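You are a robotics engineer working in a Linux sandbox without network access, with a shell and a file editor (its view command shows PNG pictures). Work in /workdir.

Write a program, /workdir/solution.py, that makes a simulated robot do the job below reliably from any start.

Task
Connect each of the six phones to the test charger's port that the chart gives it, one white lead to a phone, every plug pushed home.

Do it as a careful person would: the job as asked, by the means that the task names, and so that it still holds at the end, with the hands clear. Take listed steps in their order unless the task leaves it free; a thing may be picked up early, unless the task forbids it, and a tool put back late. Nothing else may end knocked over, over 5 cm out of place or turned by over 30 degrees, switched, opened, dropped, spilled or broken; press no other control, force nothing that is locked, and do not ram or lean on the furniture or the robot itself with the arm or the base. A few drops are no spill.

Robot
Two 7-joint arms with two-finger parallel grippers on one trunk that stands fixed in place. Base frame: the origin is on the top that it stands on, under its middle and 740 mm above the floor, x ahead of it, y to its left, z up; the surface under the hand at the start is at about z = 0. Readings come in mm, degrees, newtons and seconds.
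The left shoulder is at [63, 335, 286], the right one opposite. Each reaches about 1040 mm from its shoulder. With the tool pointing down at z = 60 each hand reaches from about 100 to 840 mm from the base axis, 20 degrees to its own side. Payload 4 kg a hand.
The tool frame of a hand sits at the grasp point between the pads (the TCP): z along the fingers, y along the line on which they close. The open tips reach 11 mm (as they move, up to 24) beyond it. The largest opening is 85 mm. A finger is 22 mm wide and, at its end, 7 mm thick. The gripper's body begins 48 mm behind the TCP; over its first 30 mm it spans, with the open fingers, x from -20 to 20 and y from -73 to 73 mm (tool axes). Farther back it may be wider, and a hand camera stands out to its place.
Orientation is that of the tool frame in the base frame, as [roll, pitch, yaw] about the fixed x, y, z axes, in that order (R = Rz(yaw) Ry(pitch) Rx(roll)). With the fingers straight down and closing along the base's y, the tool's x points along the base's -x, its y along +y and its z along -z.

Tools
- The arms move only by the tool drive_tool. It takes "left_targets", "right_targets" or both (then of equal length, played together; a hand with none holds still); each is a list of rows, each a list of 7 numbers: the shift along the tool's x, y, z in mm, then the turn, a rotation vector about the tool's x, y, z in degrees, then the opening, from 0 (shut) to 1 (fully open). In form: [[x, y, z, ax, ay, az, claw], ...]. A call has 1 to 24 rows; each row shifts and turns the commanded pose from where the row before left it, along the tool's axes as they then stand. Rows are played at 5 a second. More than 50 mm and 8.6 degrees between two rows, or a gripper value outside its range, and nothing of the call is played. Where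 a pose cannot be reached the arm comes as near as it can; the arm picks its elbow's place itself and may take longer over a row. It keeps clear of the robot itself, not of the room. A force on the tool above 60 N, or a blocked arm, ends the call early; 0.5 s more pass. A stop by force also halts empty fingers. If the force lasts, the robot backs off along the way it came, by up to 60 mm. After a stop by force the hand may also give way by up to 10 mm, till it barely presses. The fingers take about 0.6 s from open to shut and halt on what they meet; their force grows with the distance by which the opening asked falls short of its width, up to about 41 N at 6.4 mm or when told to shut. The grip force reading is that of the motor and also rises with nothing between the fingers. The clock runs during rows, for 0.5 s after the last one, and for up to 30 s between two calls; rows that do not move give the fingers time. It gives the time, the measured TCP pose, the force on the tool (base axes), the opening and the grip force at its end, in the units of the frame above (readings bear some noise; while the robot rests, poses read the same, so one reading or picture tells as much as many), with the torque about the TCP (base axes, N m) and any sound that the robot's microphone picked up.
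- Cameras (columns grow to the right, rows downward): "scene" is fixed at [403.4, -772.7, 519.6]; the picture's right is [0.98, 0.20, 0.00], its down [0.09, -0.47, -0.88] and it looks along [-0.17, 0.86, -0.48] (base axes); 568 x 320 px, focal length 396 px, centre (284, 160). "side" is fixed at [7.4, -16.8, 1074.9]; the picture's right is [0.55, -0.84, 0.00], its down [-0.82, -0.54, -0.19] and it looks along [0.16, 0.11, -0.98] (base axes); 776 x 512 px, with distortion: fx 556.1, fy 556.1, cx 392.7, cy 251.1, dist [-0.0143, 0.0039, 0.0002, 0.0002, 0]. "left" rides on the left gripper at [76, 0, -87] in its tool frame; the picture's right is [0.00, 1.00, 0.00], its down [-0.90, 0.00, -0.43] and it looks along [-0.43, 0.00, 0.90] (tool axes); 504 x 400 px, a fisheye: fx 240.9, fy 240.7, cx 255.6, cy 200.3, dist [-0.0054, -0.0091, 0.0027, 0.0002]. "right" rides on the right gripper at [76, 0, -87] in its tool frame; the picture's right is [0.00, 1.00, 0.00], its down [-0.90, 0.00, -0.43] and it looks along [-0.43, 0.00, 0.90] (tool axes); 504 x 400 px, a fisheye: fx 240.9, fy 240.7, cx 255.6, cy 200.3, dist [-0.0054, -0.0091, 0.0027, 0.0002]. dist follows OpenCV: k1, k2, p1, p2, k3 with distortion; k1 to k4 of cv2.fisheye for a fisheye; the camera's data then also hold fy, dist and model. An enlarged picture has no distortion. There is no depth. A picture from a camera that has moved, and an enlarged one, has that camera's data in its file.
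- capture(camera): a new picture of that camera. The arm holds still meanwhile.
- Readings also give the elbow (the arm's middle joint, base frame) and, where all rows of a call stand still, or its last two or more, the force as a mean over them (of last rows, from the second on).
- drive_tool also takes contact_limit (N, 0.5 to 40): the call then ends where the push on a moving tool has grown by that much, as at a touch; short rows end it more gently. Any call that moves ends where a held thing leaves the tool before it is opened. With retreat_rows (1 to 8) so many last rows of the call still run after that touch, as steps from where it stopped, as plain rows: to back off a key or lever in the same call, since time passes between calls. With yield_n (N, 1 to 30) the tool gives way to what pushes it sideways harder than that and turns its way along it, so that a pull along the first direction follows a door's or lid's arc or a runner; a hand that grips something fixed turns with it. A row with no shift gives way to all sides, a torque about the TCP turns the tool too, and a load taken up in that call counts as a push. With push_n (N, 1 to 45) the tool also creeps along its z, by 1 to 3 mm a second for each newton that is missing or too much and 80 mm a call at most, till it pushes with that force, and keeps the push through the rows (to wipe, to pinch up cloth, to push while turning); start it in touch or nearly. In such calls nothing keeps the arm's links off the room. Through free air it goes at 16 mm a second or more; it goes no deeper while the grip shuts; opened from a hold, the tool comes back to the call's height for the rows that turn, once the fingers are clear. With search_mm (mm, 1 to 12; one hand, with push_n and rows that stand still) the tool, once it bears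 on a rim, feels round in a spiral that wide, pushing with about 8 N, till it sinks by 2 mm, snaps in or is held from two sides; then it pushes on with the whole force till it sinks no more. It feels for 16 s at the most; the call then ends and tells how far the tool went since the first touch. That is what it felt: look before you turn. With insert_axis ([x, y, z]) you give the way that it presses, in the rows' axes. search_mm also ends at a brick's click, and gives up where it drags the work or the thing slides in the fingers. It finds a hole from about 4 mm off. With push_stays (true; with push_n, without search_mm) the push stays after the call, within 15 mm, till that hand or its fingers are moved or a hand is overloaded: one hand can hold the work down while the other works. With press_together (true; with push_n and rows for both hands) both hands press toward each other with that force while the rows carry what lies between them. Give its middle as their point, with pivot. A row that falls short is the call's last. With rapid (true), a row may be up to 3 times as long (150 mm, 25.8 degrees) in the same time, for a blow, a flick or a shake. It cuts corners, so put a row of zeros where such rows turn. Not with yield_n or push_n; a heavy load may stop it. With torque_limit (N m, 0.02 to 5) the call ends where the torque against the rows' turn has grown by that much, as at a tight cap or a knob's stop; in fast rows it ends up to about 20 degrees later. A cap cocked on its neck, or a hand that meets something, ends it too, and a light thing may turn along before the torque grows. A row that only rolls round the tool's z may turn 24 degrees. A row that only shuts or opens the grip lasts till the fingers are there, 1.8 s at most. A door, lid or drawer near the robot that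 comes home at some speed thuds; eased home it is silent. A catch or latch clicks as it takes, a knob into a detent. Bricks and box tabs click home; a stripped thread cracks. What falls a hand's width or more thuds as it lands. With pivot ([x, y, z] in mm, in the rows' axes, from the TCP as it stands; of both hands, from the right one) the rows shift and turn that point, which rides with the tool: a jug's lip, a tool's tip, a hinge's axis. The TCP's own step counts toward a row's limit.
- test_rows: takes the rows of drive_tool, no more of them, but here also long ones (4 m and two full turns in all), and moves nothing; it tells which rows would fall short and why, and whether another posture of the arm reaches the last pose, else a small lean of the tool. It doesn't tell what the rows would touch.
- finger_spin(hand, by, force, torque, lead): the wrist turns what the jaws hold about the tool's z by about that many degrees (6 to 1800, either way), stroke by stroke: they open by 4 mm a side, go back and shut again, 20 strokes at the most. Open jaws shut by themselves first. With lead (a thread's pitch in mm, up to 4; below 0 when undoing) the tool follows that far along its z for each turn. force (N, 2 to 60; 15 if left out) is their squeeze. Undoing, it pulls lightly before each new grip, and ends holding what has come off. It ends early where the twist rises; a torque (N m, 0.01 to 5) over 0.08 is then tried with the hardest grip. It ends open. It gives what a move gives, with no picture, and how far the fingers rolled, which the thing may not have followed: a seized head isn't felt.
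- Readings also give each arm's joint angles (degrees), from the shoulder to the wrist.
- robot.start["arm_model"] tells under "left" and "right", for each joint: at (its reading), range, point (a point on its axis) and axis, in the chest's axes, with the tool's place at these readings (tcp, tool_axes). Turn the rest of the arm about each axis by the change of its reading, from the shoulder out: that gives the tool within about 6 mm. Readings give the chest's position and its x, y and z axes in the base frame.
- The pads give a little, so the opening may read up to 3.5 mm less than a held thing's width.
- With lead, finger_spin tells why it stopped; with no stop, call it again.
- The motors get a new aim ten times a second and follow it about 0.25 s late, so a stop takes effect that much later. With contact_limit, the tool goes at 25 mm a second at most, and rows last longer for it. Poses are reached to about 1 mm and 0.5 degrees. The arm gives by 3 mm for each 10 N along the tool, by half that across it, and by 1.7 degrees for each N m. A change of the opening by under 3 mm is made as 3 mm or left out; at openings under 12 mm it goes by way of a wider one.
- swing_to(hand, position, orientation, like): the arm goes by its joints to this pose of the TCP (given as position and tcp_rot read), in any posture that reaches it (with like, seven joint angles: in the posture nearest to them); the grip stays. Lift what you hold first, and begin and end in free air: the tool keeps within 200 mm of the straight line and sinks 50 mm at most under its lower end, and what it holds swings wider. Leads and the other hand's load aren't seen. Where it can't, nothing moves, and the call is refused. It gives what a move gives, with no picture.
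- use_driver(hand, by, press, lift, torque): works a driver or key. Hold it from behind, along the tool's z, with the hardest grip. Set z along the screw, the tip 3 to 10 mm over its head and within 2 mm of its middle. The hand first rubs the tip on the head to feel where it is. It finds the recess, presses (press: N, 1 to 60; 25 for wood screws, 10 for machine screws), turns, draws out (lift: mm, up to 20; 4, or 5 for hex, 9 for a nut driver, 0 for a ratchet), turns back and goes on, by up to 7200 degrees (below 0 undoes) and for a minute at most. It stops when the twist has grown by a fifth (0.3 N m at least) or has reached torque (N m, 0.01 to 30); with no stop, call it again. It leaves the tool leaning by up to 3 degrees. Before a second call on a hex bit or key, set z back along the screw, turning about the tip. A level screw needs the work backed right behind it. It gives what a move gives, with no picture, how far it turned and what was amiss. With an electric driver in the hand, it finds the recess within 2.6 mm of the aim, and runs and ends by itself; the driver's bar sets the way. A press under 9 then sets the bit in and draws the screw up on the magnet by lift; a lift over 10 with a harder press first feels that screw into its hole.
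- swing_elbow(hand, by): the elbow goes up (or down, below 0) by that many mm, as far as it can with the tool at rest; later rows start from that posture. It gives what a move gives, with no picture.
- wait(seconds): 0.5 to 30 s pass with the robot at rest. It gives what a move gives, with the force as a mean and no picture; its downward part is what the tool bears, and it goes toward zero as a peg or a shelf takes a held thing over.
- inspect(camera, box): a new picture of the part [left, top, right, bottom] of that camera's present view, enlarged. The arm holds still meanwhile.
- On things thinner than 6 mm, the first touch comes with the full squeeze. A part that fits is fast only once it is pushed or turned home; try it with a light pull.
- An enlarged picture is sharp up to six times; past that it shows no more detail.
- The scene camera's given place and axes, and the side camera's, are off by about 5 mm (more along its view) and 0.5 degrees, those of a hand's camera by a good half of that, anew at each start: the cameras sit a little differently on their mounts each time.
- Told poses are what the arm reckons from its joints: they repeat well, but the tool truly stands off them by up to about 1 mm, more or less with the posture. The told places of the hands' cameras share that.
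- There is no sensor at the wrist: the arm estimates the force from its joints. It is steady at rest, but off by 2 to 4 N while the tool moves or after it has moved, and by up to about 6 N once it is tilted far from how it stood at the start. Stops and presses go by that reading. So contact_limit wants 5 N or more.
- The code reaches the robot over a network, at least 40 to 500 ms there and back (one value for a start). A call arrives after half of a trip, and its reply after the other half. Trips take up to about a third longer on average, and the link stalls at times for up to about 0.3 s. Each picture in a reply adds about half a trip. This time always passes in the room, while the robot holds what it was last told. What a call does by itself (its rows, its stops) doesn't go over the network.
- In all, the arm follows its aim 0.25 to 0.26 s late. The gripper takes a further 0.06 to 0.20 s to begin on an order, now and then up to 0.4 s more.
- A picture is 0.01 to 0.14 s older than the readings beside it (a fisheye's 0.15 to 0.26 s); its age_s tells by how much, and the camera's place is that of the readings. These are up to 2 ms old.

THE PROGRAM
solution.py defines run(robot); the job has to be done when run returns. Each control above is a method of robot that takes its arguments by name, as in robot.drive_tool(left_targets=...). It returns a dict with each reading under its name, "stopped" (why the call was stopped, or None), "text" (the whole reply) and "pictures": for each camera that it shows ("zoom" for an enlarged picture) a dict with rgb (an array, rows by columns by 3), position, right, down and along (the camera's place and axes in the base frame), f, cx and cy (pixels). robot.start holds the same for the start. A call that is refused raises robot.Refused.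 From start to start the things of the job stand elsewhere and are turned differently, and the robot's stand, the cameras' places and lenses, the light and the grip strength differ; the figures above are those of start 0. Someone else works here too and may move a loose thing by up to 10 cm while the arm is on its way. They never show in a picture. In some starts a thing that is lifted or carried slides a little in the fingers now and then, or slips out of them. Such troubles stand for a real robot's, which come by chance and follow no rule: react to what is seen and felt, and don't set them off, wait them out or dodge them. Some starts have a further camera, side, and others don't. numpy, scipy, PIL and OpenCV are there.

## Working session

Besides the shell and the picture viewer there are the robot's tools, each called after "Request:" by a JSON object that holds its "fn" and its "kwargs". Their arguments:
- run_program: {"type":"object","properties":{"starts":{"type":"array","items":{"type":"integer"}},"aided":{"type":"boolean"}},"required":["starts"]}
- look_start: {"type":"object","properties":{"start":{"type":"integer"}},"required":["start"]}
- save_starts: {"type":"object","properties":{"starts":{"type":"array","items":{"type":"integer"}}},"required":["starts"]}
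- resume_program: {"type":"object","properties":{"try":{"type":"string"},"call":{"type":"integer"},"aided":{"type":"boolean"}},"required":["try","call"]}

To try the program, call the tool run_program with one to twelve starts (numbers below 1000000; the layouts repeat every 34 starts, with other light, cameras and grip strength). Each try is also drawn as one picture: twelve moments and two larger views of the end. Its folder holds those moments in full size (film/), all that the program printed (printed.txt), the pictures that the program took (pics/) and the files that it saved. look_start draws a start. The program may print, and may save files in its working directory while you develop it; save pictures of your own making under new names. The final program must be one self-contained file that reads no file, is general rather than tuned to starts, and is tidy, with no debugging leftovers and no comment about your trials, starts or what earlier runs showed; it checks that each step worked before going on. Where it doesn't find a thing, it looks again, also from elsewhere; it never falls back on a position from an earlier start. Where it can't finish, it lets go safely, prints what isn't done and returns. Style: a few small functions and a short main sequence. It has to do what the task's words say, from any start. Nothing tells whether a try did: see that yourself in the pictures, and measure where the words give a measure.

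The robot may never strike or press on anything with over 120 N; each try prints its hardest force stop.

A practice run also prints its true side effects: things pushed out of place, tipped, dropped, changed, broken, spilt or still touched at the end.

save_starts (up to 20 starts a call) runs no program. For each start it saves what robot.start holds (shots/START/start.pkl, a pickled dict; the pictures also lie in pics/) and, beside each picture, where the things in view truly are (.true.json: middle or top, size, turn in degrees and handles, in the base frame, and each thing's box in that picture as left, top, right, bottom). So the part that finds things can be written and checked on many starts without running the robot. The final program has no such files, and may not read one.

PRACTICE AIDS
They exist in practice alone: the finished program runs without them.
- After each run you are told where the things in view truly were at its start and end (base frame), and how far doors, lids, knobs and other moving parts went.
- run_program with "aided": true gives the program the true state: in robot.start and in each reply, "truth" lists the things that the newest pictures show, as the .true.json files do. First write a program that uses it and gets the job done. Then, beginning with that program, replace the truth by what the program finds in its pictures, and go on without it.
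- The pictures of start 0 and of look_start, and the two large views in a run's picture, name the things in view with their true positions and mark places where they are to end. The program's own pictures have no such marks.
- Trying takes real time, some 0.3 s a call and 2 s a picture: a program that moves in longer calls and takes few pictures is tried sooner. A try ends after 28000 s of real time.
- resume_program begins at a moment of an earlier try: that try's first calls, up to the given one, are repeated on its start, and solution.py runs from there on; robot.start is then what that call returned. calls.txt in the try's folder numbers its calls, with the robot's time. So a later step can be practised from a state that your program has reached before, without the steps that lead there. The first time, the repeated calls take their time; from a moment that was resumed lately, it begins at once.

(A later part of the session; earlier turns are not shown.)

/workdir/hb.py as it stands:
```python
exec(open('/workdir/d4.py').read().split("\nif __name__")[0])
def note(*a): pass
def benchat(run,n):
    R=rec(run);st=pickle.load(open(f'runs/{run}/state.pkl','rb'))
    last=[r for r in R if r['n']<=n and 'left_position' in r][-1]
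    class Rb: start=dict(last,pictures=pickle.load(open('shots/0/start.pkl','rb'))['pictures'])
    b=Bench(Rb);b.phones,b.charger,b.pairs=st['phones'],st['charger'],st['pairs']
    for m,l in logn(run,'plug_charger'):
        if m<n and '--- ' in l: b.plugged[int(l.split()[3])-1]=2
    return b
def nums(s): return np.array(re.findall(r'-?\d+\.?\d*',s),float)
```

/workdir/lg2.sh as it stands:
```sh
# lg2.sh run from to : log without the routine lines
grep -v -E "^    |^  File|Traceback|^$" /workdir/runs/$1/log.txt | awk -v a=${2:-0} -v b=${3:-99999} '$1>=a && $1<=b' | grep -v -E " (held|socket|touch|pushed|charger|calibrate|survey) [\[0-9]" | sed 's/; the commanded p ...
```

```bash
cd /workdir && cat src/10_head.py src/15_pose.py src/30_arm.py src/40_robot.py
```

```text
"""Connects each phone to the charger port that the chart gives it.

A lead lies flat, but its plugs go in upright.  So the right hand takes a plug
across its front and passes it to the left hand, which takes it from behind and
plugs it in.  The lead's other plug is caught while it hangs from the left hand.

Lengths are in mm and angles in degrees.  Poses are 4 x 4 matrices.  A plug's
frame lies in the middle of its body, with z toward its tip and y across its width.
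"""
import re
import warnings
from collections import namedtuple
from contextlib import suppress

import cv2
import numpy as np
from scipy.optimize import linear_sum_assignment
from scipy.spatial.distance import cdist
from scipy.spatial.transform import Rotation

warnings.filterwarnings("ignore", "Gimbal lock")

LEFT, RIGHT = "left", "right"

# Offsets from the middle of their row, from left to right, which is from port 1 to port 6.
PORTS, PHONES, COLUMNS = (pitch * np.linspace(2.5, -2.5, 6) for pitch in (42, 80, 67.5))
CHARGER_TOP, PHONE_TOP = 38.5, 146.5
LEAD = 400  # how far apart a lead's ends can be without a pull


# ---------------------------------------------------------------- poses

def shift(x=0, y=0, z=0):
    matrix = np.eye(4)
    matrix[:3, 3] = x, y, z
    return matrix


def turn(axes, *angles):
    matrix = np.eye(4)
    matrix[:3, :3] = Rotation.from_euler(axes, angles if len(angles) > 1 else angles[0], degrees=True).as_matrix()
    return matrix


def pose(x, y, z, yaw, pitch=0):
    """A hand with its camera's side toward the bearing yaw, its fingers tilted from straight down toward that side."""
    return shift(x, y, z) @ turn("ZYX", yaw, -pitch, 180)


def steps(start, goals, stride=40):
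    """Poses in straight lines from start through the goals, near enough together for one row each."""
    path = []
    for goal in goals:
        way = goal[:3, 3] - start[:3, 3]
        twist = Rotation.from_matrix(start[:3, :3].T @ goal[:3, :3]).as_rotvec()
        count = int(np.ceil(max(np.linalg.norm(way) / stride, np.degrees(np.linalg.norm(twist)) / 7, 1e-3)))
        for part in np.arange(1, count + 1) / count:
            path.append(shift(*way * part) @ start)
            path[-1][:3, :3] = start[:3, :3] @ Rotation.from_rotvec(twist * part).as_matrix()
        start = goal
    return path


def grid(*ranges):
    return np.stack(np.meshgrid(*ranges, indexing="ij"), -1).reshape(-1, len(ranges)).astype(float)


def unit(vectors):
    return vectors / np.linalg.norm(vectors, axis=-1, keepdims=True)


def above(place, height):
    return shift(z=height) @ place


def moved(frame, offsets):
    """A frame shifted along its x, y and z, then tilted about its x and y, then twisted about its z."""
    return frame @ shift(*offsets[:3]) @ turn("XYZ", *offsets[3:])


def facing(plug, direction):
    """Of a plug's two frames, the one whose x points more in a direction."""
    return plug if plug[:3, 0] @ direction > 0 else plug @ turn("Z", 180)


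# ---------------------------------------------------------------- postures

UPPER_ARM, FOREARM, HAND = 421, 314.5, 309.5
SHOULDER = {LEFT: np.array([60, 335, 286]), RIGHT: np.array([60, -335, 286])}
SENSE = {LEFT: np.array([-1, 1, 1, 1, 1, 1, 1]), RIGHT: np.array([1, 1, -1, 1, -1, 1, -1])}
JOINT_LIMITS = np.array([175, 126, 175, 145, 175, 117, 175])
JOINT_MARGINS = np.array([10, 10, 10, 2, 10, 6, 10])
# Balls (x, y, z, radius) in the tool frame that enclose the wrist, the hand and its camera.
HAND_BALLS = np.array([[0, 0, -255, 47], [0, 0, -200, 47], [0, 0, -150, 47], [0, 0, -105, 45], [-30, 0, -100, 27],
                       [50, 0, -98, 27], [78, 0, -98, 27], [0, 45, -68, 20], [0, -45, -68, 20], [0, 0, -25, 22],
                       [0, 12, 5, 12], [0, -12, 5, 12]])


def chain(side, joints):
    """For postures in rows: the joints' places and axes, and the tool's place and axes."""
    place, axes = np.tile(SHOULDER[side], (len(joints), 1)), np.tile(np.eye(3), (len(joints), 1, 1))
    places, hinges = [], []
    for joint, length in enumerate((0, 0, UPPER_ARM, 0, FOREARM, 0, HAND)):
        hinge = np.eye(3)[2 - joint % 2] * SENSE[side][joint]
        places.append(place)
        hinges.append(axes @ hinge)
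        axes = axes @ Rotation.from_rotvec(joints[:, joint, None] * hinge, degrees=True).as_matrix()
        place = place + length * axes[:, :, 2]
    return np.stack(places, 1), np.stack(hinges, 1), place, axes * [-1, -1, 1]


def postures(side, goal):
    """Joint angles that put the tool at a pose, for all the places of the elbow."""
    wrist = goal[:3, 3] - HAND * goal[:3, 2] - SHOULDER[side]
    reach = np.linalg.norm(wrist)
    if not UPPER_ARM - FOREARM < reach < UPPER_ARM + FOREARM:
        return np.zeros((0, 7))
    along = (UPPER_ARM ** 2 + reach ** 2 - FOREARM ** 2) / (2 * reach)
    up = np.cross(np.cross(wrist, [0, 0, 1]), wrist)
    up *= np.sqrt(UPPER_ARM ** 2 - along ** 2) / np.linalg.norm(up)
    swivels = Rotation.from_rotvec(np.outer(np.arange(-88, 90, 5), wrist / reach), degrees=True)
    upper = (wrist * along / reach + swivels.apply(up)) / UPPER_ARM
    lower = (wrist - upper * UPPER_ARM) / FOREARM
    bend = np.arccos(upper[0] @ lower[0])
    hinge = np.cross(upper, lower) / np.sin(bend)
    frames = [Rotation.from_matrix(np.stack([np.cross(hinge, link), hinge, link], -1)) for link in (upper, lower)]
    last = frames[1].inv() * Rotation.from_matrix(goal[:3, :3] * [-1, -1, 1])
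    angles = np.degrees(np.c_[frames[0].as_euler("ZYZ"), np.full(len(upper), bend), last.as_euler("ZYZ")])
    for first in (0, 4):
        flipped = angles.copy()
        flipped[:, first:first + 3] = angles[:, first:first + 3] * [1, -1, 1] + [180, 0, 180]
        angles = np.vstack([angles, flipped])
    angles = (angles * SENSE[side] + 180) % 360 - 180
    return angles[(abs(angles) < JOINT_LIMITS - JOINT_MARGINS).all(1)]


def follow(side, joints, goal):
    """Where postures come to when the tool takes a short step to a pose, moving the joints least."""
    for _ in range(3):
        places, hinges, place, axes = chain(side, joints)
        error = np.c_[goal[:3, 3] - place, 1000 * Rotation.from_matrix(goal[:3, :3] @ axes.swapaxes(1, 2)).as_rotvec()]
        rates = np.concatenate([np.cross(hinges, place[:, None] - places), 1000 * hinges], 2)
        change = rates @ np.linalg.solve(rates.swapaxes(1, 2) @ rates + 10 * np.eye(6), error[..., None])
        joints = joints + np.degrees(change[..., 0])
    return joints, (np.linalg.norm(error, axis=1) < 3) & (abs(joints) < JOINT_LIMITS - JOINT_MARGINS).all(1)


def balls(side, joints):
    """For postures in rows, the middles of balls that enclose the arm; and their radii."""
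    places, _, place, axes = chain(side, joints)
    links = [places[:, a] + (places[:, b] - places[:, a]) * part
             for a, b in ((0, 3), (3, 5)) for part in np.arange(2, 9) / 8]
    hand = place[:, None] + HAND_BALLS[:, :3] @ axes.swapaxes(1, 2)
    return np.concatenate([np.stack(links, 1), hand], 1), np.r_[[52] * 7, [47] * 7, HAND_BALLS[:, 3]]


def base(side):
    return np.linspace(SHOULDER[side] * [1, 1, 0], SHOULDER[side], 6)


def furniture(phones, ports):
    """Boxes (lowest corner, highest corner) that the arms have to keep out of."""
    (x, y), far = phones[:2], 3000
    return np.array([
        [[-far, -far, -far], [far, far, -20]],  # table
        [[-far, y + 475, -far], [far, far, far]],  # left wall
        [[-far, -far, -far], [-190, far, far]],  # behind the robot
        [[x + 270, -far, -far], [far, far, far]],  # front wall
        [[x + 80, y - 280, 0], [far, y + 280, 150]], [[x + 150, y - 280, 0], [far, y + 280, 275]],  # chart
        [[x + 20, -far, 0], [far, y - 280, 130]],  # bottles and cards
        [[x - 255, y - 660, 0], [x + 20, y - 410, 33]],  # caddy
        [[x - 6, y - 235, 0], [x + 6, y + 235, PHONE_TOP]], [[x - 18, y - 245, 0], [x + 18, y + 245, 45]],  # rack
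        [[-100, -28, 0], [85, 28, 75]], [[-100, -30, 0], [10, 30, 1100]],  # the camera's pole
        *([port - [35, 31, CHARGER_TOP], port + [35, 31, 0]] for port in ports)])


def arch(port, phone):
    """The box round a finished cord, which rises from its sockets and bows to the left."""
    return [np.minimum(port, phone) - [60, 30, CHARGER_TOP], np.maximum(port, phone) + [40, 90, 90]]


def box_gaps(boxes, middles, radii):
    outside = np.maximum(boxes[:, 0] - middles[:, :, None], middles[:, :, None] - boxes[:, 1])
    return np.linalg.norm(np.maximum(outside, 0), axis=3).min(2, initial=np.inf) - radii


class Planner:
    """Finds ways for an arm.

    They keep out of the boxes, off the other arm's balls, within a lead's length of what holds that lead's other end,
    and as far as can be clear of the arches.
    """

    def __init__(self, side, joints, boxes, arches, others, anchors, farthest):
        self.side, self.joints, self.anchors, self.farthest = side, joints, anchors, farthest
        self.boxes, self.arches, self.others = boxes, arches, others

    def gaps(self, joints):
        middles, radii = balls(self.side, joints)
        apart = np.linalg.norm(middles[:, :, None] - self.others[:, :3], axis=3) - self.others[:, 3]
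        trunk = np.concatenate([middles[:, :4], np.tile(base(self.side), (len(joints), 1, 1))], 1)
        own = np.linalg.norm(middles[:, -12:, None] - trunk[:, None], axis=3).min(2) - 50 - radii[-12:]
        slack = LEAD - cdist(middles[:, -1], self.anchors)
        return np.c_[slack, own, box_gaps(self.boxes, middles, radii), apart.min(2) - radii]

    def snarl(self, joints):
        return crowding(np.maximum(box_gaps(self.arches, *balls(self.side, joints)), 0))

    def starts(self, goals, starts=None):
        """Postures for the first goal from which the tool can go straight on through the rest, and their costs."""
        starts = ends = postures(self.side, goals[0]) if starts is None else starts
        costs = np.zeros((len(starts), 2))
        for step in steps(goals[0], goals):
            if not len(starts):
                break
            ends, reached = follow(self.side, ends, step)
            gaps = self.gaps(ends)[:, :-8]  # the hands themselves may meet
            strain = 2 * np.maximum(abs(ends) - JOINT_LIMITS + 25, 0).sum(1)
            costs = np.maximum(costs, np.c_[crowding(gaps) + strain, self.snarl(ends)])
            starts, ends, costs = (part[reached & (gaps.min(1) > 0)] for part in (starts, ends, costs))
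        return starts, costs.sum(1)

    def swing_costs(self, vias, ends, room):
        """The costs of swings by the joints through one posture to another; infinite where they lack room."""
        here, there = chain(self.side, self.joints[None])[2], chain(self.side, ends)[2]
        costs, closest = 0, np.minimum(np.minimum(self.gaps(self.joints[None]), self.gaps(ends)) - 3, room)
        for part in np.linspace(0.05, 0.95, 19):
            between = vias + (self.joints - vias) * max(1 - 2 * part, 0) + (ends - vias) * max(2 * part - 1, 0)
            tools, gaps = chain(self.side, between)[2], self.gaps(between)
            astray = np.linalg.norm(tools - here - (there - here) * part, axis=1)
            sunk = np.maximum(np.minimum(here, there) - tools, 0)[:, 2]
            beyond = np.maximum(tools[:, 0] - self.farthest, 0)
            costs += crowding(gaps) + self.snarl(between) + (astray / 40) ** 2 + (sunk / 15) ** 2 + (beyond / 8) ** 2
            costs[(gaps < closest)[:, :-8].any(1)] = np.inf
        return costs / 8 + (abs(vias - self.joints).max(1) + abs(ends - vias).max(1)) / 5

    def route(self, goals, attempt):
        """Postures to swing through to the first goal, or none; later attempts take more and more of a detour."""
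        ends, costs = self.starts(goals)
        if not len(ends):
            return []
        costs += abs(ends[:, 0:6:2]).sum(1) / 4 - chain(self.side, ends)[0][:, 3, 2] / 5
        random, order = np.random.default_rng(attempt), np.argsort(costs + abs(ends - self.joints).max(1) / 5)
        tried = np.r_[order[:0 if attempt else 60], random.choice(order[:20 * attempt + 20], 250)]
        sizes = np.r_[[0] * (len(tried) - 250), np.linspace(5 * attempt + 5, 45, 250)]
        detours = random.normal(size=(len(tried), 7)) * sizes[:, None]
        vias = np.clip((self.joints + ends[tried]) / 2 + detours, 3 - JOINT_LIMITS, JOINT_LIMITS - 3)
        costs = costs[tried] + self.swing_costs(vias, ends[tried], 25 - 7 * attempt) + 15 * detours.any(1)
        best = costs.argmin()
        if np.isinf(costs[best]):
            return []
        if detours[best].any():
            return self.stages(self.joints, vias[best]) + self.stages(vias[best], ends[tried[best]])
        return self.stages(self.joints, ends[tried[best]])

    def stages(self, start, end):
        """Cuts a swing into parts, each of which keeps the tool near a straight line."""
        tools = chain(self.side, np.linspace(start, end, 13))[2]
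        astray = np.linalg.norm(tools - np.linspace(tools[0], tools[-1], 13), axis=1).max()
        if astray < 160 and tools[:, 2].min() > tools[[0, -1], 2].min() - 35:
            return [end]
        return self.stages(start, (start + end) / 2) + self.stages((start + end) / 2, end)


def crowding(gaps):
    return 60 * np.exp(-gaps / 20).sum(1)


def obstacle(side, joints):
    """Balls (x, y, z, radius) that enclose an arm: six for its base, then the rest."""
    middles, radii = balls(side, joints[None])
    return np.c_[np.vstack([base(side), middles[0]]), np.r_[[48] * 6, radii]]


def within_reach(side, goal):
    """The goal, with the hand leaning out from the shoulder if it is far away."""
    wrist = goal[:3, 3] - HAND * goal[:3, 2] - SHOULDER[side]
    bearing, lean = np.degrees(np.arctan2(wrist[1], wrist[0])), np.clip((np.linalg.norm(wrist) - 600) / 5, 0, 30)
    return shift(*goal[:3, 3]) @ turn("ZYZ", bearing, -lean, -bearing) @ shift(*-goal[:3, 3]) @ goal


# ---------------------------------------------------------------- the robot

PARKED = {LEFT: pose(520, 335, 520, 0, 45), RIGHT: pose(420, -335, 420, 0, 20)}
LANE = 265  # the x of the free strip before the charger, where the hands meet
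WIDE, THICK, TIP = 13, 8, 7  # a plug's body, and the length of its tip
ANY = 2000  # farther than any move
AJAR = 0.4  # an opening that leaves some room on either side of a plug


class Trouble(Exception):
    """A step did not work."""


class Bench:
    """The robot, its newest readings, and what it has found and done on the bench."""

    def __init__(self, robot):
        self.robot, self.readings = robot, robot.start
        self.left, self.right = Arm(self, LEFT), Arm(self, RIGHT)
        self.arms = {LEFT: self.left, RIGHT: self.right}
        self.phones = np.array([400, max(self.left.tool[1, 3] - 380, 0), 0])  # as near as the walls can be
        self.charger = self.pairs = None
        self.plugged = [0] * 6  # for each port, how many plugs of its lead are home
        self.lying = []  # the plugs that were last seen on the table
        self.missed = []  # those that the fingers have failed to get
        self.sounds = []  # a plug goes home with a snap, and comes out with a pop

    def call(self, control, may_stop=False, **arguments):
        reply = getattr(self.robot, control)(**arguments)
        self.sounds += re.findall(r"\b(snap|pop)\b", reply["text"].partition("heard:")[2])
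        if "left_position" in reply:
            self.readings = reply
        if reply["stopped"] and not may_stop:
            raise Trouble(reply["stopped"])
        return reply

    def port(self, number):
        x, y, yaw = self.charger
        return shift(x, y, CHARGER_TOP) @ turn("Z", yaw) @ shift(y=PORTS[number])

    def phone(self, port):
        x, y, yaw = self.phones
        return shift(x, y, PHONE_TOP) @ turn("Z", yaw) @ shift(y=PHONES[self.pairs[port]])

    def anchors(self):
        """The place of the phone whose lead has a loose end, if there is one."""
        return [self.phone(port)[:3, 3] for port in range(6) if self.plugged[port] == 1]

    def within_cord(self, place, length):
        return all(np.linalg.norm(place[:2] - anchor[:2]) < length for anchor in self.anchors())

    def boxes(self):
        ports = [] if self.charger is None else [self.port(number)[:3, 3] for number in range(6)]
        arches = [arch(ports[port], self.phone(port)[:3, 3]) for port in range(6) if self.plugged[port] == 2]
        plugs = [self.phone(port)[:3, 3] + [[-5, -8, 0], [5, 8, 45]] for port in range(6) if self.plugged[port] == 2]
        return np.array([*furniture(self.phones, ports), *plugs]), np.reshape(arches, (-1, 2, 3))


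class Arm:
    """An arm with its hand and camera."""

    def __init__(self, bench, side):
        self.bench, self.side, self.claw = bench, side, 1.0
        self.grip = np.eye(4)  # the pose in the tool of the plug that it holds
        picture, camera = bench.readings["pictures"][side], np.eye(4)
        camera[:3] = np.column_stack([picture[key] for key in ("right", "down", "along", "position")])
        self.mount = np.linalg.solve(self.tool, camera)

    def read(self, name):
        return np.array(self.bench.readings[f"{self.side}_{name}"])

    @property
    def other(self):
        return self.bench.left if self.side == RIGHT else self.bench.right

    @property
    def tool(self):
        return shift(*self.read("position")) @ turn("xyz", *self.read("tcp_rot"))

    @property
    def holds(self):
        return self.claw == 0 and THICK - 1.5 < self.read("opening") < WIDE + 4

    @property
    def across(self):
        """Across which of a plug's sizes the fingers are shut, if they lie flat on its body."""
        opening = self.read("opening")
        return WIDE if -1.1 < opening - WIDE < 0.7 else THICK if -1.1 < opening - THICK < 0.1 else None

    @property
    def twist(self):
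        """How far a held plug is likely to be twisted from lying with its width between the fingers."""
        return 90 * (self.read("opening") < THICK + 2.5)

    def drive(self, *goals, stride=40, **options):
        """Goes through the goals in straight lines; returns whether it was stopped on the way."""
        path = steps(self.tool, goals, stride)
        moves = [np.linalg.solve(start, end) for start, end in zip([self.tool] + path, path)]
        rows = [[*move[:3, 3].tolist(), *Rotation.from_matrix(move[:3, :3]).as_rotvec(degrees=True).tolist(), self.claw]
                for move in moves]
        parts = [{f"{self.side}_targets": rows[first:first + 24]} for first in range(0, len(rows), 24)]
        return any(self.bench.call("drive_tool", **part, **options)["stopped"] for part in parts)

    def set_claw(self, claw):
        if claw != self.claw:
            self.claw = claw
            self.drive(self.tool, self.tool)

    def planner(self, alone=False):
        """A planner for the arm; a lead that hangs from its hand is kept away from the phones."""
        others = obstacle(self.other.side, self.other.read("joint angles"))[:6 if alone else None]
        anchors = self.bench.anchors() + [self.other.tool[:3, 3]] * int(self.other.holds) if self.holds else []
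        return Planner(self.side, self.read("joint angles"), *self.bench.boxes(), others, np.reshape(anchors, (-1, 3)),
                       LANE + 35 if self.holds else np.inf)

    def can_drive(self, *goals):
        return len(self.planner().starts([self.tool, *goals], self.read("joint angles")[None])[0]) > 0

    def swing(self, joints, goal=None):
        """Swings to a posture; in two halves, if the robot finds no way for the whole."""
        _, _, (place,), (axes,) = chain(self.side, joints[None])
        if goal is not None:
            place, axes = goal[:3, 3], goal[:3, :3]
        try:
            self.bench.call("swing_to", hand=self.side, position=place.tolist(), like=joints.tolist(),
                            orientation=Rotation.from_matrix(axes).as_euler("xyz", degrees=True).tolist())
        except self.bench.robot.Refused:
            if abs(joints - self.read("joint angles")).max() < 25:
                raise
            self.swing((joints + self.read("joint angles")) / 2)
            self.swing(joints, goal)

    def go(self, *goals, near=90):
        """Goes to the first goal, in a posture from which the rest can be reached in straight lines.

        A goal that is near is itself reached in a straight line, if that can be done.
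        """
        if len(steps(self.tool, goals[:1], 15)) <= near / 15 and self.can_drive(*goals):
            return self.drive(goals[0])
        for attempt in range(4):
            route = self.planner().route(goals, attempt)
            with suppress(self.bench.robot.Refused):
                for joints in route:
                    self.swing(joints, goals[0] if joints is route[-1] else None)
                if route:
                    return
        raise Trouble(f"the {self.side} arm has no way to {goals[0][:3, 3].round()}")

    def park(self):
        if not np.allclose(self.tool, PARKED[self.side], atol=5):
            self.go(PARKED[self.side])

    def grasp(self):
        """Shuts the fingers on a plug; if they get none, opens them and backs off."""
        self.set_claw(0)
        note("closed", self.side, self.read("opening"))
        if not self.holds:
            self.let_go(60)
            raise Trouble(f"the {self.side} hand did not get the plug")

    def let_go(self, back):
        self.set_claw(AJAR)
        self.drive(self.tool @ shift(z=-back))

    def look(self, box=None):
        """A view from the hand's camera, or an enlarged part of it."""
        if box:
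            picture = self.bench.call("inspect", camera=self.side, box=box)["pictures"]["zoom"]
        else:
            picture = self.bench.call("capture", camera=self.side)["pictures"][self.side]
        return View(picture, self.tool @ self.mount)
```

```bash
cd /workdir && bash lg2.sh 047_start215 120 290 220 | cut -c1-230 | head -120
```

```text
130 353 plugs 3 ([246.0 410.0 -91.0] [205.0 410.0 -91.0] [164.0 441.0 -83.0] [123.0 435.0 -83.0] [230.0 139.0 96.0] [188.0 136.0 96.0] [259.0 47.0 89.0] [301.0 46.0 90.0] [387.0 61.0 82.0] [428.0 55.0 82.0])
134 375 pick [246.3 409.6 -90.9] ([242.7 407.9 -89.9]) 0.96 (1005.00 right 0 180.00 -35.00 0.00) [0.00 -0.00 -0.00]
137 380 closed right [12.8] [3.1 -0.10 -1.8]
137 380 drag ([192.7 257.9 -89.9] (0 right 14 0 0 0)) 8
140 393 --- 2 take_lead
149 436 plugs 3 ([163.0 441.0 -83.0] [198.0 263.0 254.0] [122.0 435.0 -83.0] [139.0 333.0 239.0] [230.0 140.0 96.0] [188.0 136.0 95.0] [259.0 47.0 89.0] [301.0 46.0 90.0] [387.0 61.0 82.0] [428.0 55.0 82.0])
153 465 pick [162.9 441.3 -82.9] ([158.2 439.7 -82.0]) 0.96 (960.00 right 0 0.00 20.00 0.00) [0.00 -0.00 -0.00]
156 470 closed right [13.2] [3.2 -0.30 -1.20]
156 470 drag ([208.2 289.7 -82.0] (0 right 14 0 0 0)) 8
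159 483 --- 2 take_lead
169 523 plugs 3 ([90.0 404.0 214.0] [179.0 263.0 239.0] [138.0 333.0 238.0] [213.0 290.0 -96.0] [230.0 139.0 95.0] [188.0 136.0 96.0] [259.0 47.0 89.0] [301.0 46.0 90.0] [387.0 61.0 82.0] [428.0 55.0 82.0])
173 548 pick [138.2 332.7 238.0] ([137.9 337.1 241.4]) 0.77 (1075.00 right 0 0.00 35.00 -35.00) [-0.00 -0.00 0.00]
176 552 closed right [0.00] [1.30 0.60 -1.10]
178 555 TROUBLE 2 take_lead the fingers did not get the plug
180 558 --- 2 take_lead
191 600 plugs 3 ([90.0 404.0 214.0] [137.0 332.0 238.0] [179.0 263.0 238.0] [213.0 290.0 -96.0] [230.0 140.0 96.0] [188.0 136.0 95.0] [259.0 47.0 89.0] [301.0 46.0 90.0] [387.0 61.0 82.0] [428.0 55.0 82.0])
196 625 pick [89.7 403.6 213.6] ([85.7 403.5 216.2]) 0.87 (1075.00 left 0 0.00 -35.00 -35.00) [-0.00 -0.00 0.00]
199 630 closed left [13.2] [0.40 0.30 4.8]
199 630 drag None 8
201 634 --- 2 take_lead
210 668 plugs 3 ([179.0 263.0 239.0] [137.0 331.0 238.0] [89.0 399.0 219.0] [212.0 291.0 -95.0] [230.0 139.0 96.0] [188.0 136.0 95.0] [259.0 47.0 89.0] [301.0 46.0 90.0] [387.0 61.0 82.0] [429.0 56.0 82.0])
214 681 pick [387.4 60.9 81.6] ([387.7 61.1 83.5]) 0.96 (0 right 14 0 0 0) [0.00 0.00 0.00]
217 686 closed right [12.8] [1.50 0.00 -0.60]
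218 691 --- 2 pass_first_plug
223 712 held by right [13.2] [-1.03 -0.57 -0.07 0.12 -2.2 0.00] 0.79
226 718 closed left [12.8]
228 721 --- 2 catch_second_plug
238 750 hanging at [-4.7 1.02 6.3 -0.11 1.31 16.0] 0.82
240 755 closed right [7.6]
241 756 --- 2 plug_phone
250 767 close [0.11 0.53 0.00] 2.76
255 774 ! heard: snap
261 791 --- 2 pass_second_plug
262 791 REFUSED swing_to it found no way there; nothing moved [-16.6 22.8 6.3 81.2 -0.50 80.6 24.2] [87.4 -30.7 53.0 135.9 26.5 66.2 129.8] [235.2 329.4 211.6]
263 796 REFUSED swing_to it found no way there; nothing moved [35.2 -5.1 30.1 109.5 13.8 73.2 77.5] [87.4 -30.7 53.0 135.9 26.5 66.2 129.8] [235.2 329.4 211.6]
264 798 REFUSED swing_to it found no way there; nothing moved [58.1 -19.1 40.3 123.9 20.7 69.3 105.0] [87.4 -30.7 53.0 135.9 26.5 66.2 129.8] [235.2 329.4 211.6]
265 800 REFUSED swing_to it found no way there; nothing moved [71.0 -26.6 46.9 131.0 24.7 67.9 118.8] [87.4 -30.7 53.0 135.9 26.5 66.2 129.8] [235.2 329.4 211.6]
266 803 REFUSED swing_to it found no way there; nothing moved [82.9 -43.4 37.3 128.8 25.5 56.9 105.5] [99.1 -39.7 52.6 135.9 31.9 73.6 115.9] [235.2 329.4 211.6]
267 805 REFUSED swing_to it found no way there; nothing moved [92.9 -38.1 29.8 120.7 33.3 62.6 112.5] [105.9 -45.5 51.0 135.9 34.4 79.0 107.3] [235.2 329.4 211.6]
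268 809 REFUSED swing_to it found no way there; nothing moved [103.3 -37.9 28.3 106.7 43.9 101.5 129.3] [91.6 -33.7 53.2 135.9 28.5 68.5 125.0] [235.2 329.4 211.6]
269 811 REFUSED swing_to it found no way there; nothing moved [95.3 -36.8 40.6 122.4 36.8 84.7 128.9] [91.6 -33.7 53.2 135.9 28.5 68.5 125.0] [235.2 329.4 211.6]
268 811 TROUBLE 2 pass_second_plug the left arm has no way to [235. 329. 212.]
269 813 --- 2 pass_second_plug
271 816 REFUSED swing_to it found no way there; nothing moved [87.4 -45.5 46.8 119.4 37.3 73.2 133.3] [82.7 -27.7 52.3 135.9 24.2 64.1 134.8] [235.2 329.5 211.6]
272 819 REFUSED swing_to it found no way there; nothing moved [87.2 -34.2 46.7 117.8 40.4 47.9 119.2] [87.3 -30.7 53.0 135.9 26.5 66.2 129.9] [235.2 329.5 211.6]
273 822 REFUSED swing_to it found no way there; nothing moved [93.5 -33.3 33.9 115.5 40.0 57.1 120.0] [105.9 -45.5 51.0 135.9 34.4 79.0 107.3] [235.2 329.5 211.6]
274 826 REFUSED swing_to it found no way there; nothing moved [103.1 -35.4 30.1 104.1 46.9 98.4 133.0] [91.5 -33.7 53.2 135.9 28.5 68.5 125.1] [235.2 329.5 211.6]
275 828 REFUSED swing_to it found no way there; nothing moved [94.7 -35.8 41.1 121.2 38.2 82.9 130.6] [91.5 -33.7 53.2 135.9 28.5 68.5 125.1] [235.2 329.5 211.6]
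274 828 TROUBLE 2 pass_second_plug the left arm has no way to [235. 330. 212.]
275 830 --- 2 pass_second_plug
277 832 REFUSED swing_to it found no way there; nothing moved [87.2 -45.0 47.0 118.6 37.8 72.6 134.3] [82.7 -27.7 52.3 135.9 24.2 64.1 134.8] [235.2 329.5 211.6]
278 836 REFUSED swing_to it found no way there; nothing moved [87.4 -34.0 47.1 117.1 40.3 47.7 120.0] [87.3 -30.7 53.0 135.9 26.5 66.2 129.9] [235.2 329.5 211.6]
279 838 REFUSED swing_to it found no way there; nothing moved [93.8 -33.2 34.2 115.1 40.0 57.2 120.4] [105.9 -45.5 51.0 135.9 34.4 79.0 107.3] [235.2 329.5 211.6]
280 842 REFUSED swing_to it found no way there; nothing moved [103.4 -35.3 30.2 104.2 47.1 98.5 133.1] [91.5 -33.7 53.2 135.9 28.5 68.5 125.1] [235.2 329.5 211.6]
281 844 REFUSED swing_to it found no way there; nothing moved [94.9 -35.6 41.4 121.1 38.1 83.0 130.8] [91.5 -33.7 53.2 135.9 28.5 68.5 125.1] [235.2 329.5 211.6]
280 844 TROUBLE 2 pass_second_plug the left arm has no way to [235. 330. 212.]
281 847 --- 2 put_down
285 860 ! row 2 (right hand): the arm was blocked (forearm on something outside)
285 860 TROUBLE 2 put_down row 2 (right hand): the arm was blocked (forearm on something outside)
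287 863 ! row 2 (right hand): the arm was blocked (forearm on something outside)
287 863 GIVING UP row 2 (right hand): the arm was blocked (forearm on something outside)
290 875 FINISHED (2 1 0 0 0 0) 0
290 875 END real 1423.34
```

```bash
cd /workdir && cat h3.py; python3 h3.py 047_start215 228 290 | cut -c1-260; ls runs | awk -F'start' '{ if ($2%34==11) print $0 }'
```

```text
exec(open('hb.py').read())
run,a,b=sys.argv[1],int(sys.argv[2]),int(sys.argv[3])
for r in rec(run):
    if a<=r['n']<=b:
        if 'left_position' not in r: print(r['n'],r['name'],r['args'].get('camera'));continue
        h=r['args'].get('hand') or ('left' if 'left_targets' in r['args'] else 'right')
        T=toolof(r,h)
        print(r['n'],r['name'][:5],h[0],T[:3,3].round(),'x',T[:3,0].round(1),'z',T[:3,2].round(1),'F',r[h+'_contact_force'],r[h+'_opening'],'STOP' if r['stopped'] else '',r['text'].partition('heard:')[2][:20])
228 drive r [265.  58. 498.] x [-0.   0.5  0.9] z [ 0.   0.9 -0.5] F [2.5, -1.3, -0.5] 34.0  
229 swing r [362.  17. 395.] x [0.4 0.5 0.8] z [ 0.6  0.5 -0.7] F [0.2, -0.6, -0.9] 34.0  
230 swing r [519. -40. 298.] x [-0.   0.6  0.8] z [ 0.6  0.7 -0.5] F [1.0, -0.2, -1.0] 34.0  
231 swing r [325. -40. 260.] x [0. 0. 1.] z [ 0.  1. -0.] F [-0.1, -2.0, -2.2] 34.0  
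232 swing l [305. 330. 470.] x [ 1. -0.  0.] z [ 0.  0. -1.] F [-0.1, -0.4, 0.1] 12.8  
233 drive r [325. 252. 157.] x [-0. -0.  1.] z [-0.  1.  0.] F [2.9, -1.3, -2.0] 85.2  
234 wait r [325. 252. 157.] x [-0.  0.  1.] z [ 0.  1. -0.] F [3.2, -0.7, -2.6] 85.2  
235 inspect right
236 drive r [264. 258. 120.] x [ 0. -0.  1.] z [-0.  1.  0.] F [2.3, -1.3, -3.1] 85.2  
237 wait r [265. 258. 121.] x [ 0. -0.  1.] z [-0.  1.  0.] F [2.3, -1.3, -3.1] 85.2  
238 inspect right
239 drive r [260. 312. 104.] x [-0.  0.  1.] z [ 0.  1. -0.] F [2.8, 0.1, -1.0] 34.4  
240 drive r [261. 312. 105.] x [-0.  0.  1.] z [ 0.  1. -0.] F [2.7, 0.6, -1.9] 7.6  
241 drive r [260. 312. 105.] x [ 0. -0.  1.] z [-0.  1.  0.] F [0.5, -0.6, -0.6] 7.6  
242 drive l [413. 497. 240.] x [ 1. -0.  0.] z [-0. -0. -1.] F [-1.0, -0.5, 0.4] 12.8  
243 drive l [474. 496. 212.] x [ 1. -0. -0.] z [-0. -0. -1.] F [0.0, 0.1, -1.2] 12.8  
244 inspect left
245 drive l [470. 482. 197.] x [ 1.  -0.  -0.1] z [-0.1  0.  -1. ] F [1.2, 0.3, -0.8] 12.8  
246 drive l [470. 481. 190.] x [ 1.  -0.  -0.1] z [-0.1  0.  -1. ] F [-0.2, 0.2, 0.0] 12.8 STOP 
247 drive l [470. 481. 192.] x [ 1.  -0.  -0.1] z [-0.1  0.  -1. ] F [0.3, -0.7, -1.1] 12.8  
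248 drive l [471. 507. 192.] x [ 1.  -0.  -0.1] z [-0.1  0.  -1. ] F [-0.7, -2.0, -1.3] 12.8  
249 drive l [467. 496. 192.] x [ 1.  -0.  -0.1] z [-0.1  0.  -1. ] F [0.9, -0.5, -0.2] 12.8  
250 inspect left
251 drive l [473. 496. 192.] x [ 1.  -0.  -0.1] z [-0.1 -0.  -1. ] F [-0.5, 0.0, 0.5] 12.8  
252 drive l [471. 496. 192.] x [ 1.  -0.  -0.1] z [-0.1  0.  -1. ] F [0.6, -0.5, -0.8] 12.8  
253 drive l [471. 496. 190.] x [ 1.  -0.  -0.1] z [-0.1  0.  -1. ] F [-0.1, 0.5, -0.7] 12.8 STOP 
254 drive l [472. 496. 188.] x [ 1.  -0.  -0.1] z [-0.1 -0.  -1. ] F [0.9, -0.6, 13.7] 12.8  
255 drive l [472. 496. 183.] x [ 1.  -0.  -0.1] z [-0.1  0.  -1. ] F [-0.9, 0.9, 13.5] 12.8   snap
256 drive l [472. 496. 183.] x [ 1.  -0.  -0.1] z [-0.1  0.  -1. ] F [-2.2, -0.5, 25.4] 12.8  
257 drive l [471. 496. 183.] x [ 1.  -0.  -0.1] z [-0.1  0.  -1. ] F [0.6, 0.7, 3.8] 12.8  
258 drive l [470. 495. 181.] x [ 1.  -0.  -0.1] z [-0.1  0.  -1. ] F [0.4, 0.1, 0.6] 34.0  
259 drive l [473. 497. 234.] x [ 1.  -0.  -0.1] z [-0.1  0.  -1. ] F [-0.2, -0.1, -1.6] 34.0  
260 drive l [472. 496. 232.] x [ 1.  -0.  -0.1] z [-0.1 -0.  -1. ] F [-0.3, -0.9, -0.5] 34.0  
261 drive l [472. 496. 290.] x [ 1.  -0.  -0.1] z [-0.1  0.  -1. ] F [0.9, -0.1, -1.3] 34.0  
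262 swing l [354. 373. 320.] x [ 0.1 -1.  -0.2] z [ 0.1  0.2 -1. ] F [0.5, 0.1, -0.2] 34.0  
263 swing l [293. 353. 279.] x [-0.7 -0.7 -0.1] z [ 0.1  0.1 -1. ] F [0.7, 0.5, 0.1] 34.0  
264 swing l [263. 346. 246.] x [-0.9 -0.4 -0.1] z [ 0.1  0.  -1. ] F [0.5, -0.3, -0.3] 34.0  
265 swing l [305. 225. 324.] x [-0.9 -0.4 -0.2] z [ 0.3 -0.4 -0.9] F [0.3, 0.8, -0.8] 34.0  
266 swing l [321. 176. 383.] x [-0.9 -0.  -0.4] z [ 0.4 -0.4 -0.8] F [-0.7, -0.2, -2.5] 34.0  
267 swing l [331. 301. 435.] x [-0.9  0.3 -0.4] z [ 0.4  0.  -0.9] F [0.5, -0.9, -2.2] 34.0  
268 swing l [304. 319. 313.] x [-1.   0.2 -0.2] z [ 0.2  0.1 -1. ] F [0.5, -0.3, -0.7] 33.6  
269 wait r [260. 313. 105.] x [-0.  0.  1.] z [-0.  1. -0.] F [0.3, -0.9, -0.9] 7.6  
270 swing l [358. 328. 326.] x [-0.9 -0.  -0.3] z [ 0.3 -0.2 -0.9] F [0.2, 0.0, -0.7] 34.0  
271 swing l [448. 228. 396.] x [-0.8 -0.2 -0.5] z [ 0.6 -0.3 -0.7] F [0.5, 1.2, -2.1] 34.0  
272 swing l [384. 157. 426.] x [-0.8  0.  -0.6] z [ 0.5 -0.4 -0.7] F [0.9, 0.3, -1.0] 34.0  
273 swing l [357. 288. 453.] x [-0.8  0.3 -0.5] z [ 0.5  0.  -0.9] F [-0.8, -0.7, -3.1] 34.0  
274 swing l [320. 313. 321.] x [-0.9  0.2 -0.3] z [ 0.3  0.1 -1. ] F [0.2, 0.4, -1.0] 34.0  
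275 wait r [260. 313. 105.] x [ 0. -0.  1.] z [-0.  1.  0.] F [0.5, -0.7, -1.0] 7.6  
276 swing l [366. 328. 332.] x [-0.9  0.  -0.3] z [ 0.3 -0.2 -0.9] F [-0.4, -0.3, -0.4] 34.0  
277 swing l [451. 228. 399.] x [-0.8 -0.2 -0.5] z [ 0.6 -0.3 -0.7] F [2.2, 0.0, -2.7] 34.0  
278 swing l [386. 156. 427.] x [-0.8  0.  -0.6] z [ 0.5 -0.4 -0.7] F [1.1, -0.3, -1.7] 34.0  
279 swing l [358. 287. 454.] x [-0.8  0.3 -0.5] z [ 0.5  0.  -0.9] F [0.2, -1.3, -1.6] 34.0  
280 swing l [320. 313. 321.] x [-0.9  0.2 -0.2] z [ 0.3  0.1 -1. ] F [0.1, -0.6, -0.9] 34.0  
281 wait r [260. 312. 105.] x [-0.  0.  1.] z [-0.  1.  0.] F [0.6, -0.7, -1.1] 7.6  
282 swing l [520. 335. 520.] x [ 0.7 -0.   0.7] z [ 0.7  0.  -0.7] F [0.6, -0.7, -2.5] 34.0  
283 drive r [235. 274.  51.] x [-0.  0.  1.] z [-0.  1. -0.] F [2.9, -1.2, 2.5] 7.6  
284 drive r [235. 274.  51.] x [0. 0. 1.] z [-0.  1. -0.] F [3.4, -1.1, 1.5] 34.0  
285 drive r [234. 209.  56.] x [-0. -0.  1.] z [-0.  1.  0.] F [1.8, -3.1, -2.0] 34.0 STOP 
286 wait r [234. 210.  57.] x [-0. -0.  1.] z [-0.  1.  0.] F [2.2, -3.2, -1.9] 34.0  
287 drive r [232. 207.  64.] x [-0. -0.  1.] z [-0.  1.  0.] F [3.2, -0.1, -2.5] 34.0 STOP 
288 swing r [342. 167. 322.] x [-0.1  0.1  1. ] z [ 0.1  1.  -0.1] F [3.4, -0.3, -2.9] 34.0  
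289 swing r [302.  49. 308.] x [0.  0.6 0.8] z [ 0.5  0.7 -0.5] F [1.9, -1.2, 0.3] 34.0  
290 swing r [ 420. -335.  420.] x [0.9 0.  0.3] z [ 0.3 -0.  -0.9] F [0.9, 0.3, -1.2] 34.0  
014_start11
019_start11
020_start11
021_start11
027_start11
030_start79
037_start147
039_start181
047_start215
```

```bash
cd /workdir && ls runs/047_start215 runs/047_start215/film; grep -l REFUSED runs/0[34]*/log.txt | xargs grep -c REFUSED
```

```text
runs/047_start215:
calls.txt
film
film.png
log.txt
pics
printed.txt
rec.pkl
solution.py
state.pkl

runs/047_start215/film:
00_0s.png
01_30s.png
02_85s.png
03_128s.png
04_168s.png
05_210s.png
06_266s.png
07_336s.png
08_436s.png
09_583s.png
10_731s.png
11_875s.png
runs/030_start70/log.txt:1
runs/030_start74/log.txt:1
runs/030_start75/log.txt:2
runs/030_start79/log.txt:7
runs/030_start87/log.txt:1
runs/030_start92/log.txt:1
runs/031_start102/log.txt:1
runs/031_start106/log.txt:1
runs/031_start109/log.txt:1
runs/031_start110/log.txt:2
runs/031_start111/log.txt:1
runs/031_start117/log.txt:2
runs/031_start119/log.txt:2
runs/031_start120/log.txt:1
runs/032_start122/log.txt:2
runs/032_start123/log.txt:1
runs/032_start129/log.txt:1
runs/032_start131/log.txt:3
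runs/032_start133/log.txt:3
runs/032_start134/log.txt:2
runs/032_start135/log.txt:1
runs/032_start143/log.txt:1
runs/037_start144/log.txt:2
runs/037_start145/log.txt:1
runs/037_start151/log.txt:2
runs/037_start152/log.txt:1
runs/037_start153/log.txt:1
runs/037_start154/log.txt:2
runs/037_start155/log.txt:1
runs/038_start156/log.txt:2
runs/038_start157/log.txt:1
runs/038_start161/log.txt:1
runs/038_start163/log.txt:1
runs/038_start165/log.txt:3
runs/038_start167/log.txt:3
runs/039_start168/log.txt:2
runs/039_start170/log.txt:1
runs/039_start172/log.txt:1
runs/039_start176/log.txt:2
runs/039_start177/log.txt:1
runs/039_start189/log.txt:1
runs/040_start177/log.txt:1
runs/043_start178/log.txt:2
runs/043_start179/log.txt:3
runs/043_start185/log.txt:2
runs/043_start187/log.txt:1
runs/043_start188/log.txt:2
runs/043_start190/log.txt:2
runs/043_start191/log.txt:1
runs/047_start181181/log.txt:3
runs/047_start204/log.txt:1
runs/047_start206/log.txt:1
runs/047_start209/log.txt:1
runs/047_start210/log.txt:1
runs/047_start211/log.txt:1
runs/047_start215/log.txt:18
```

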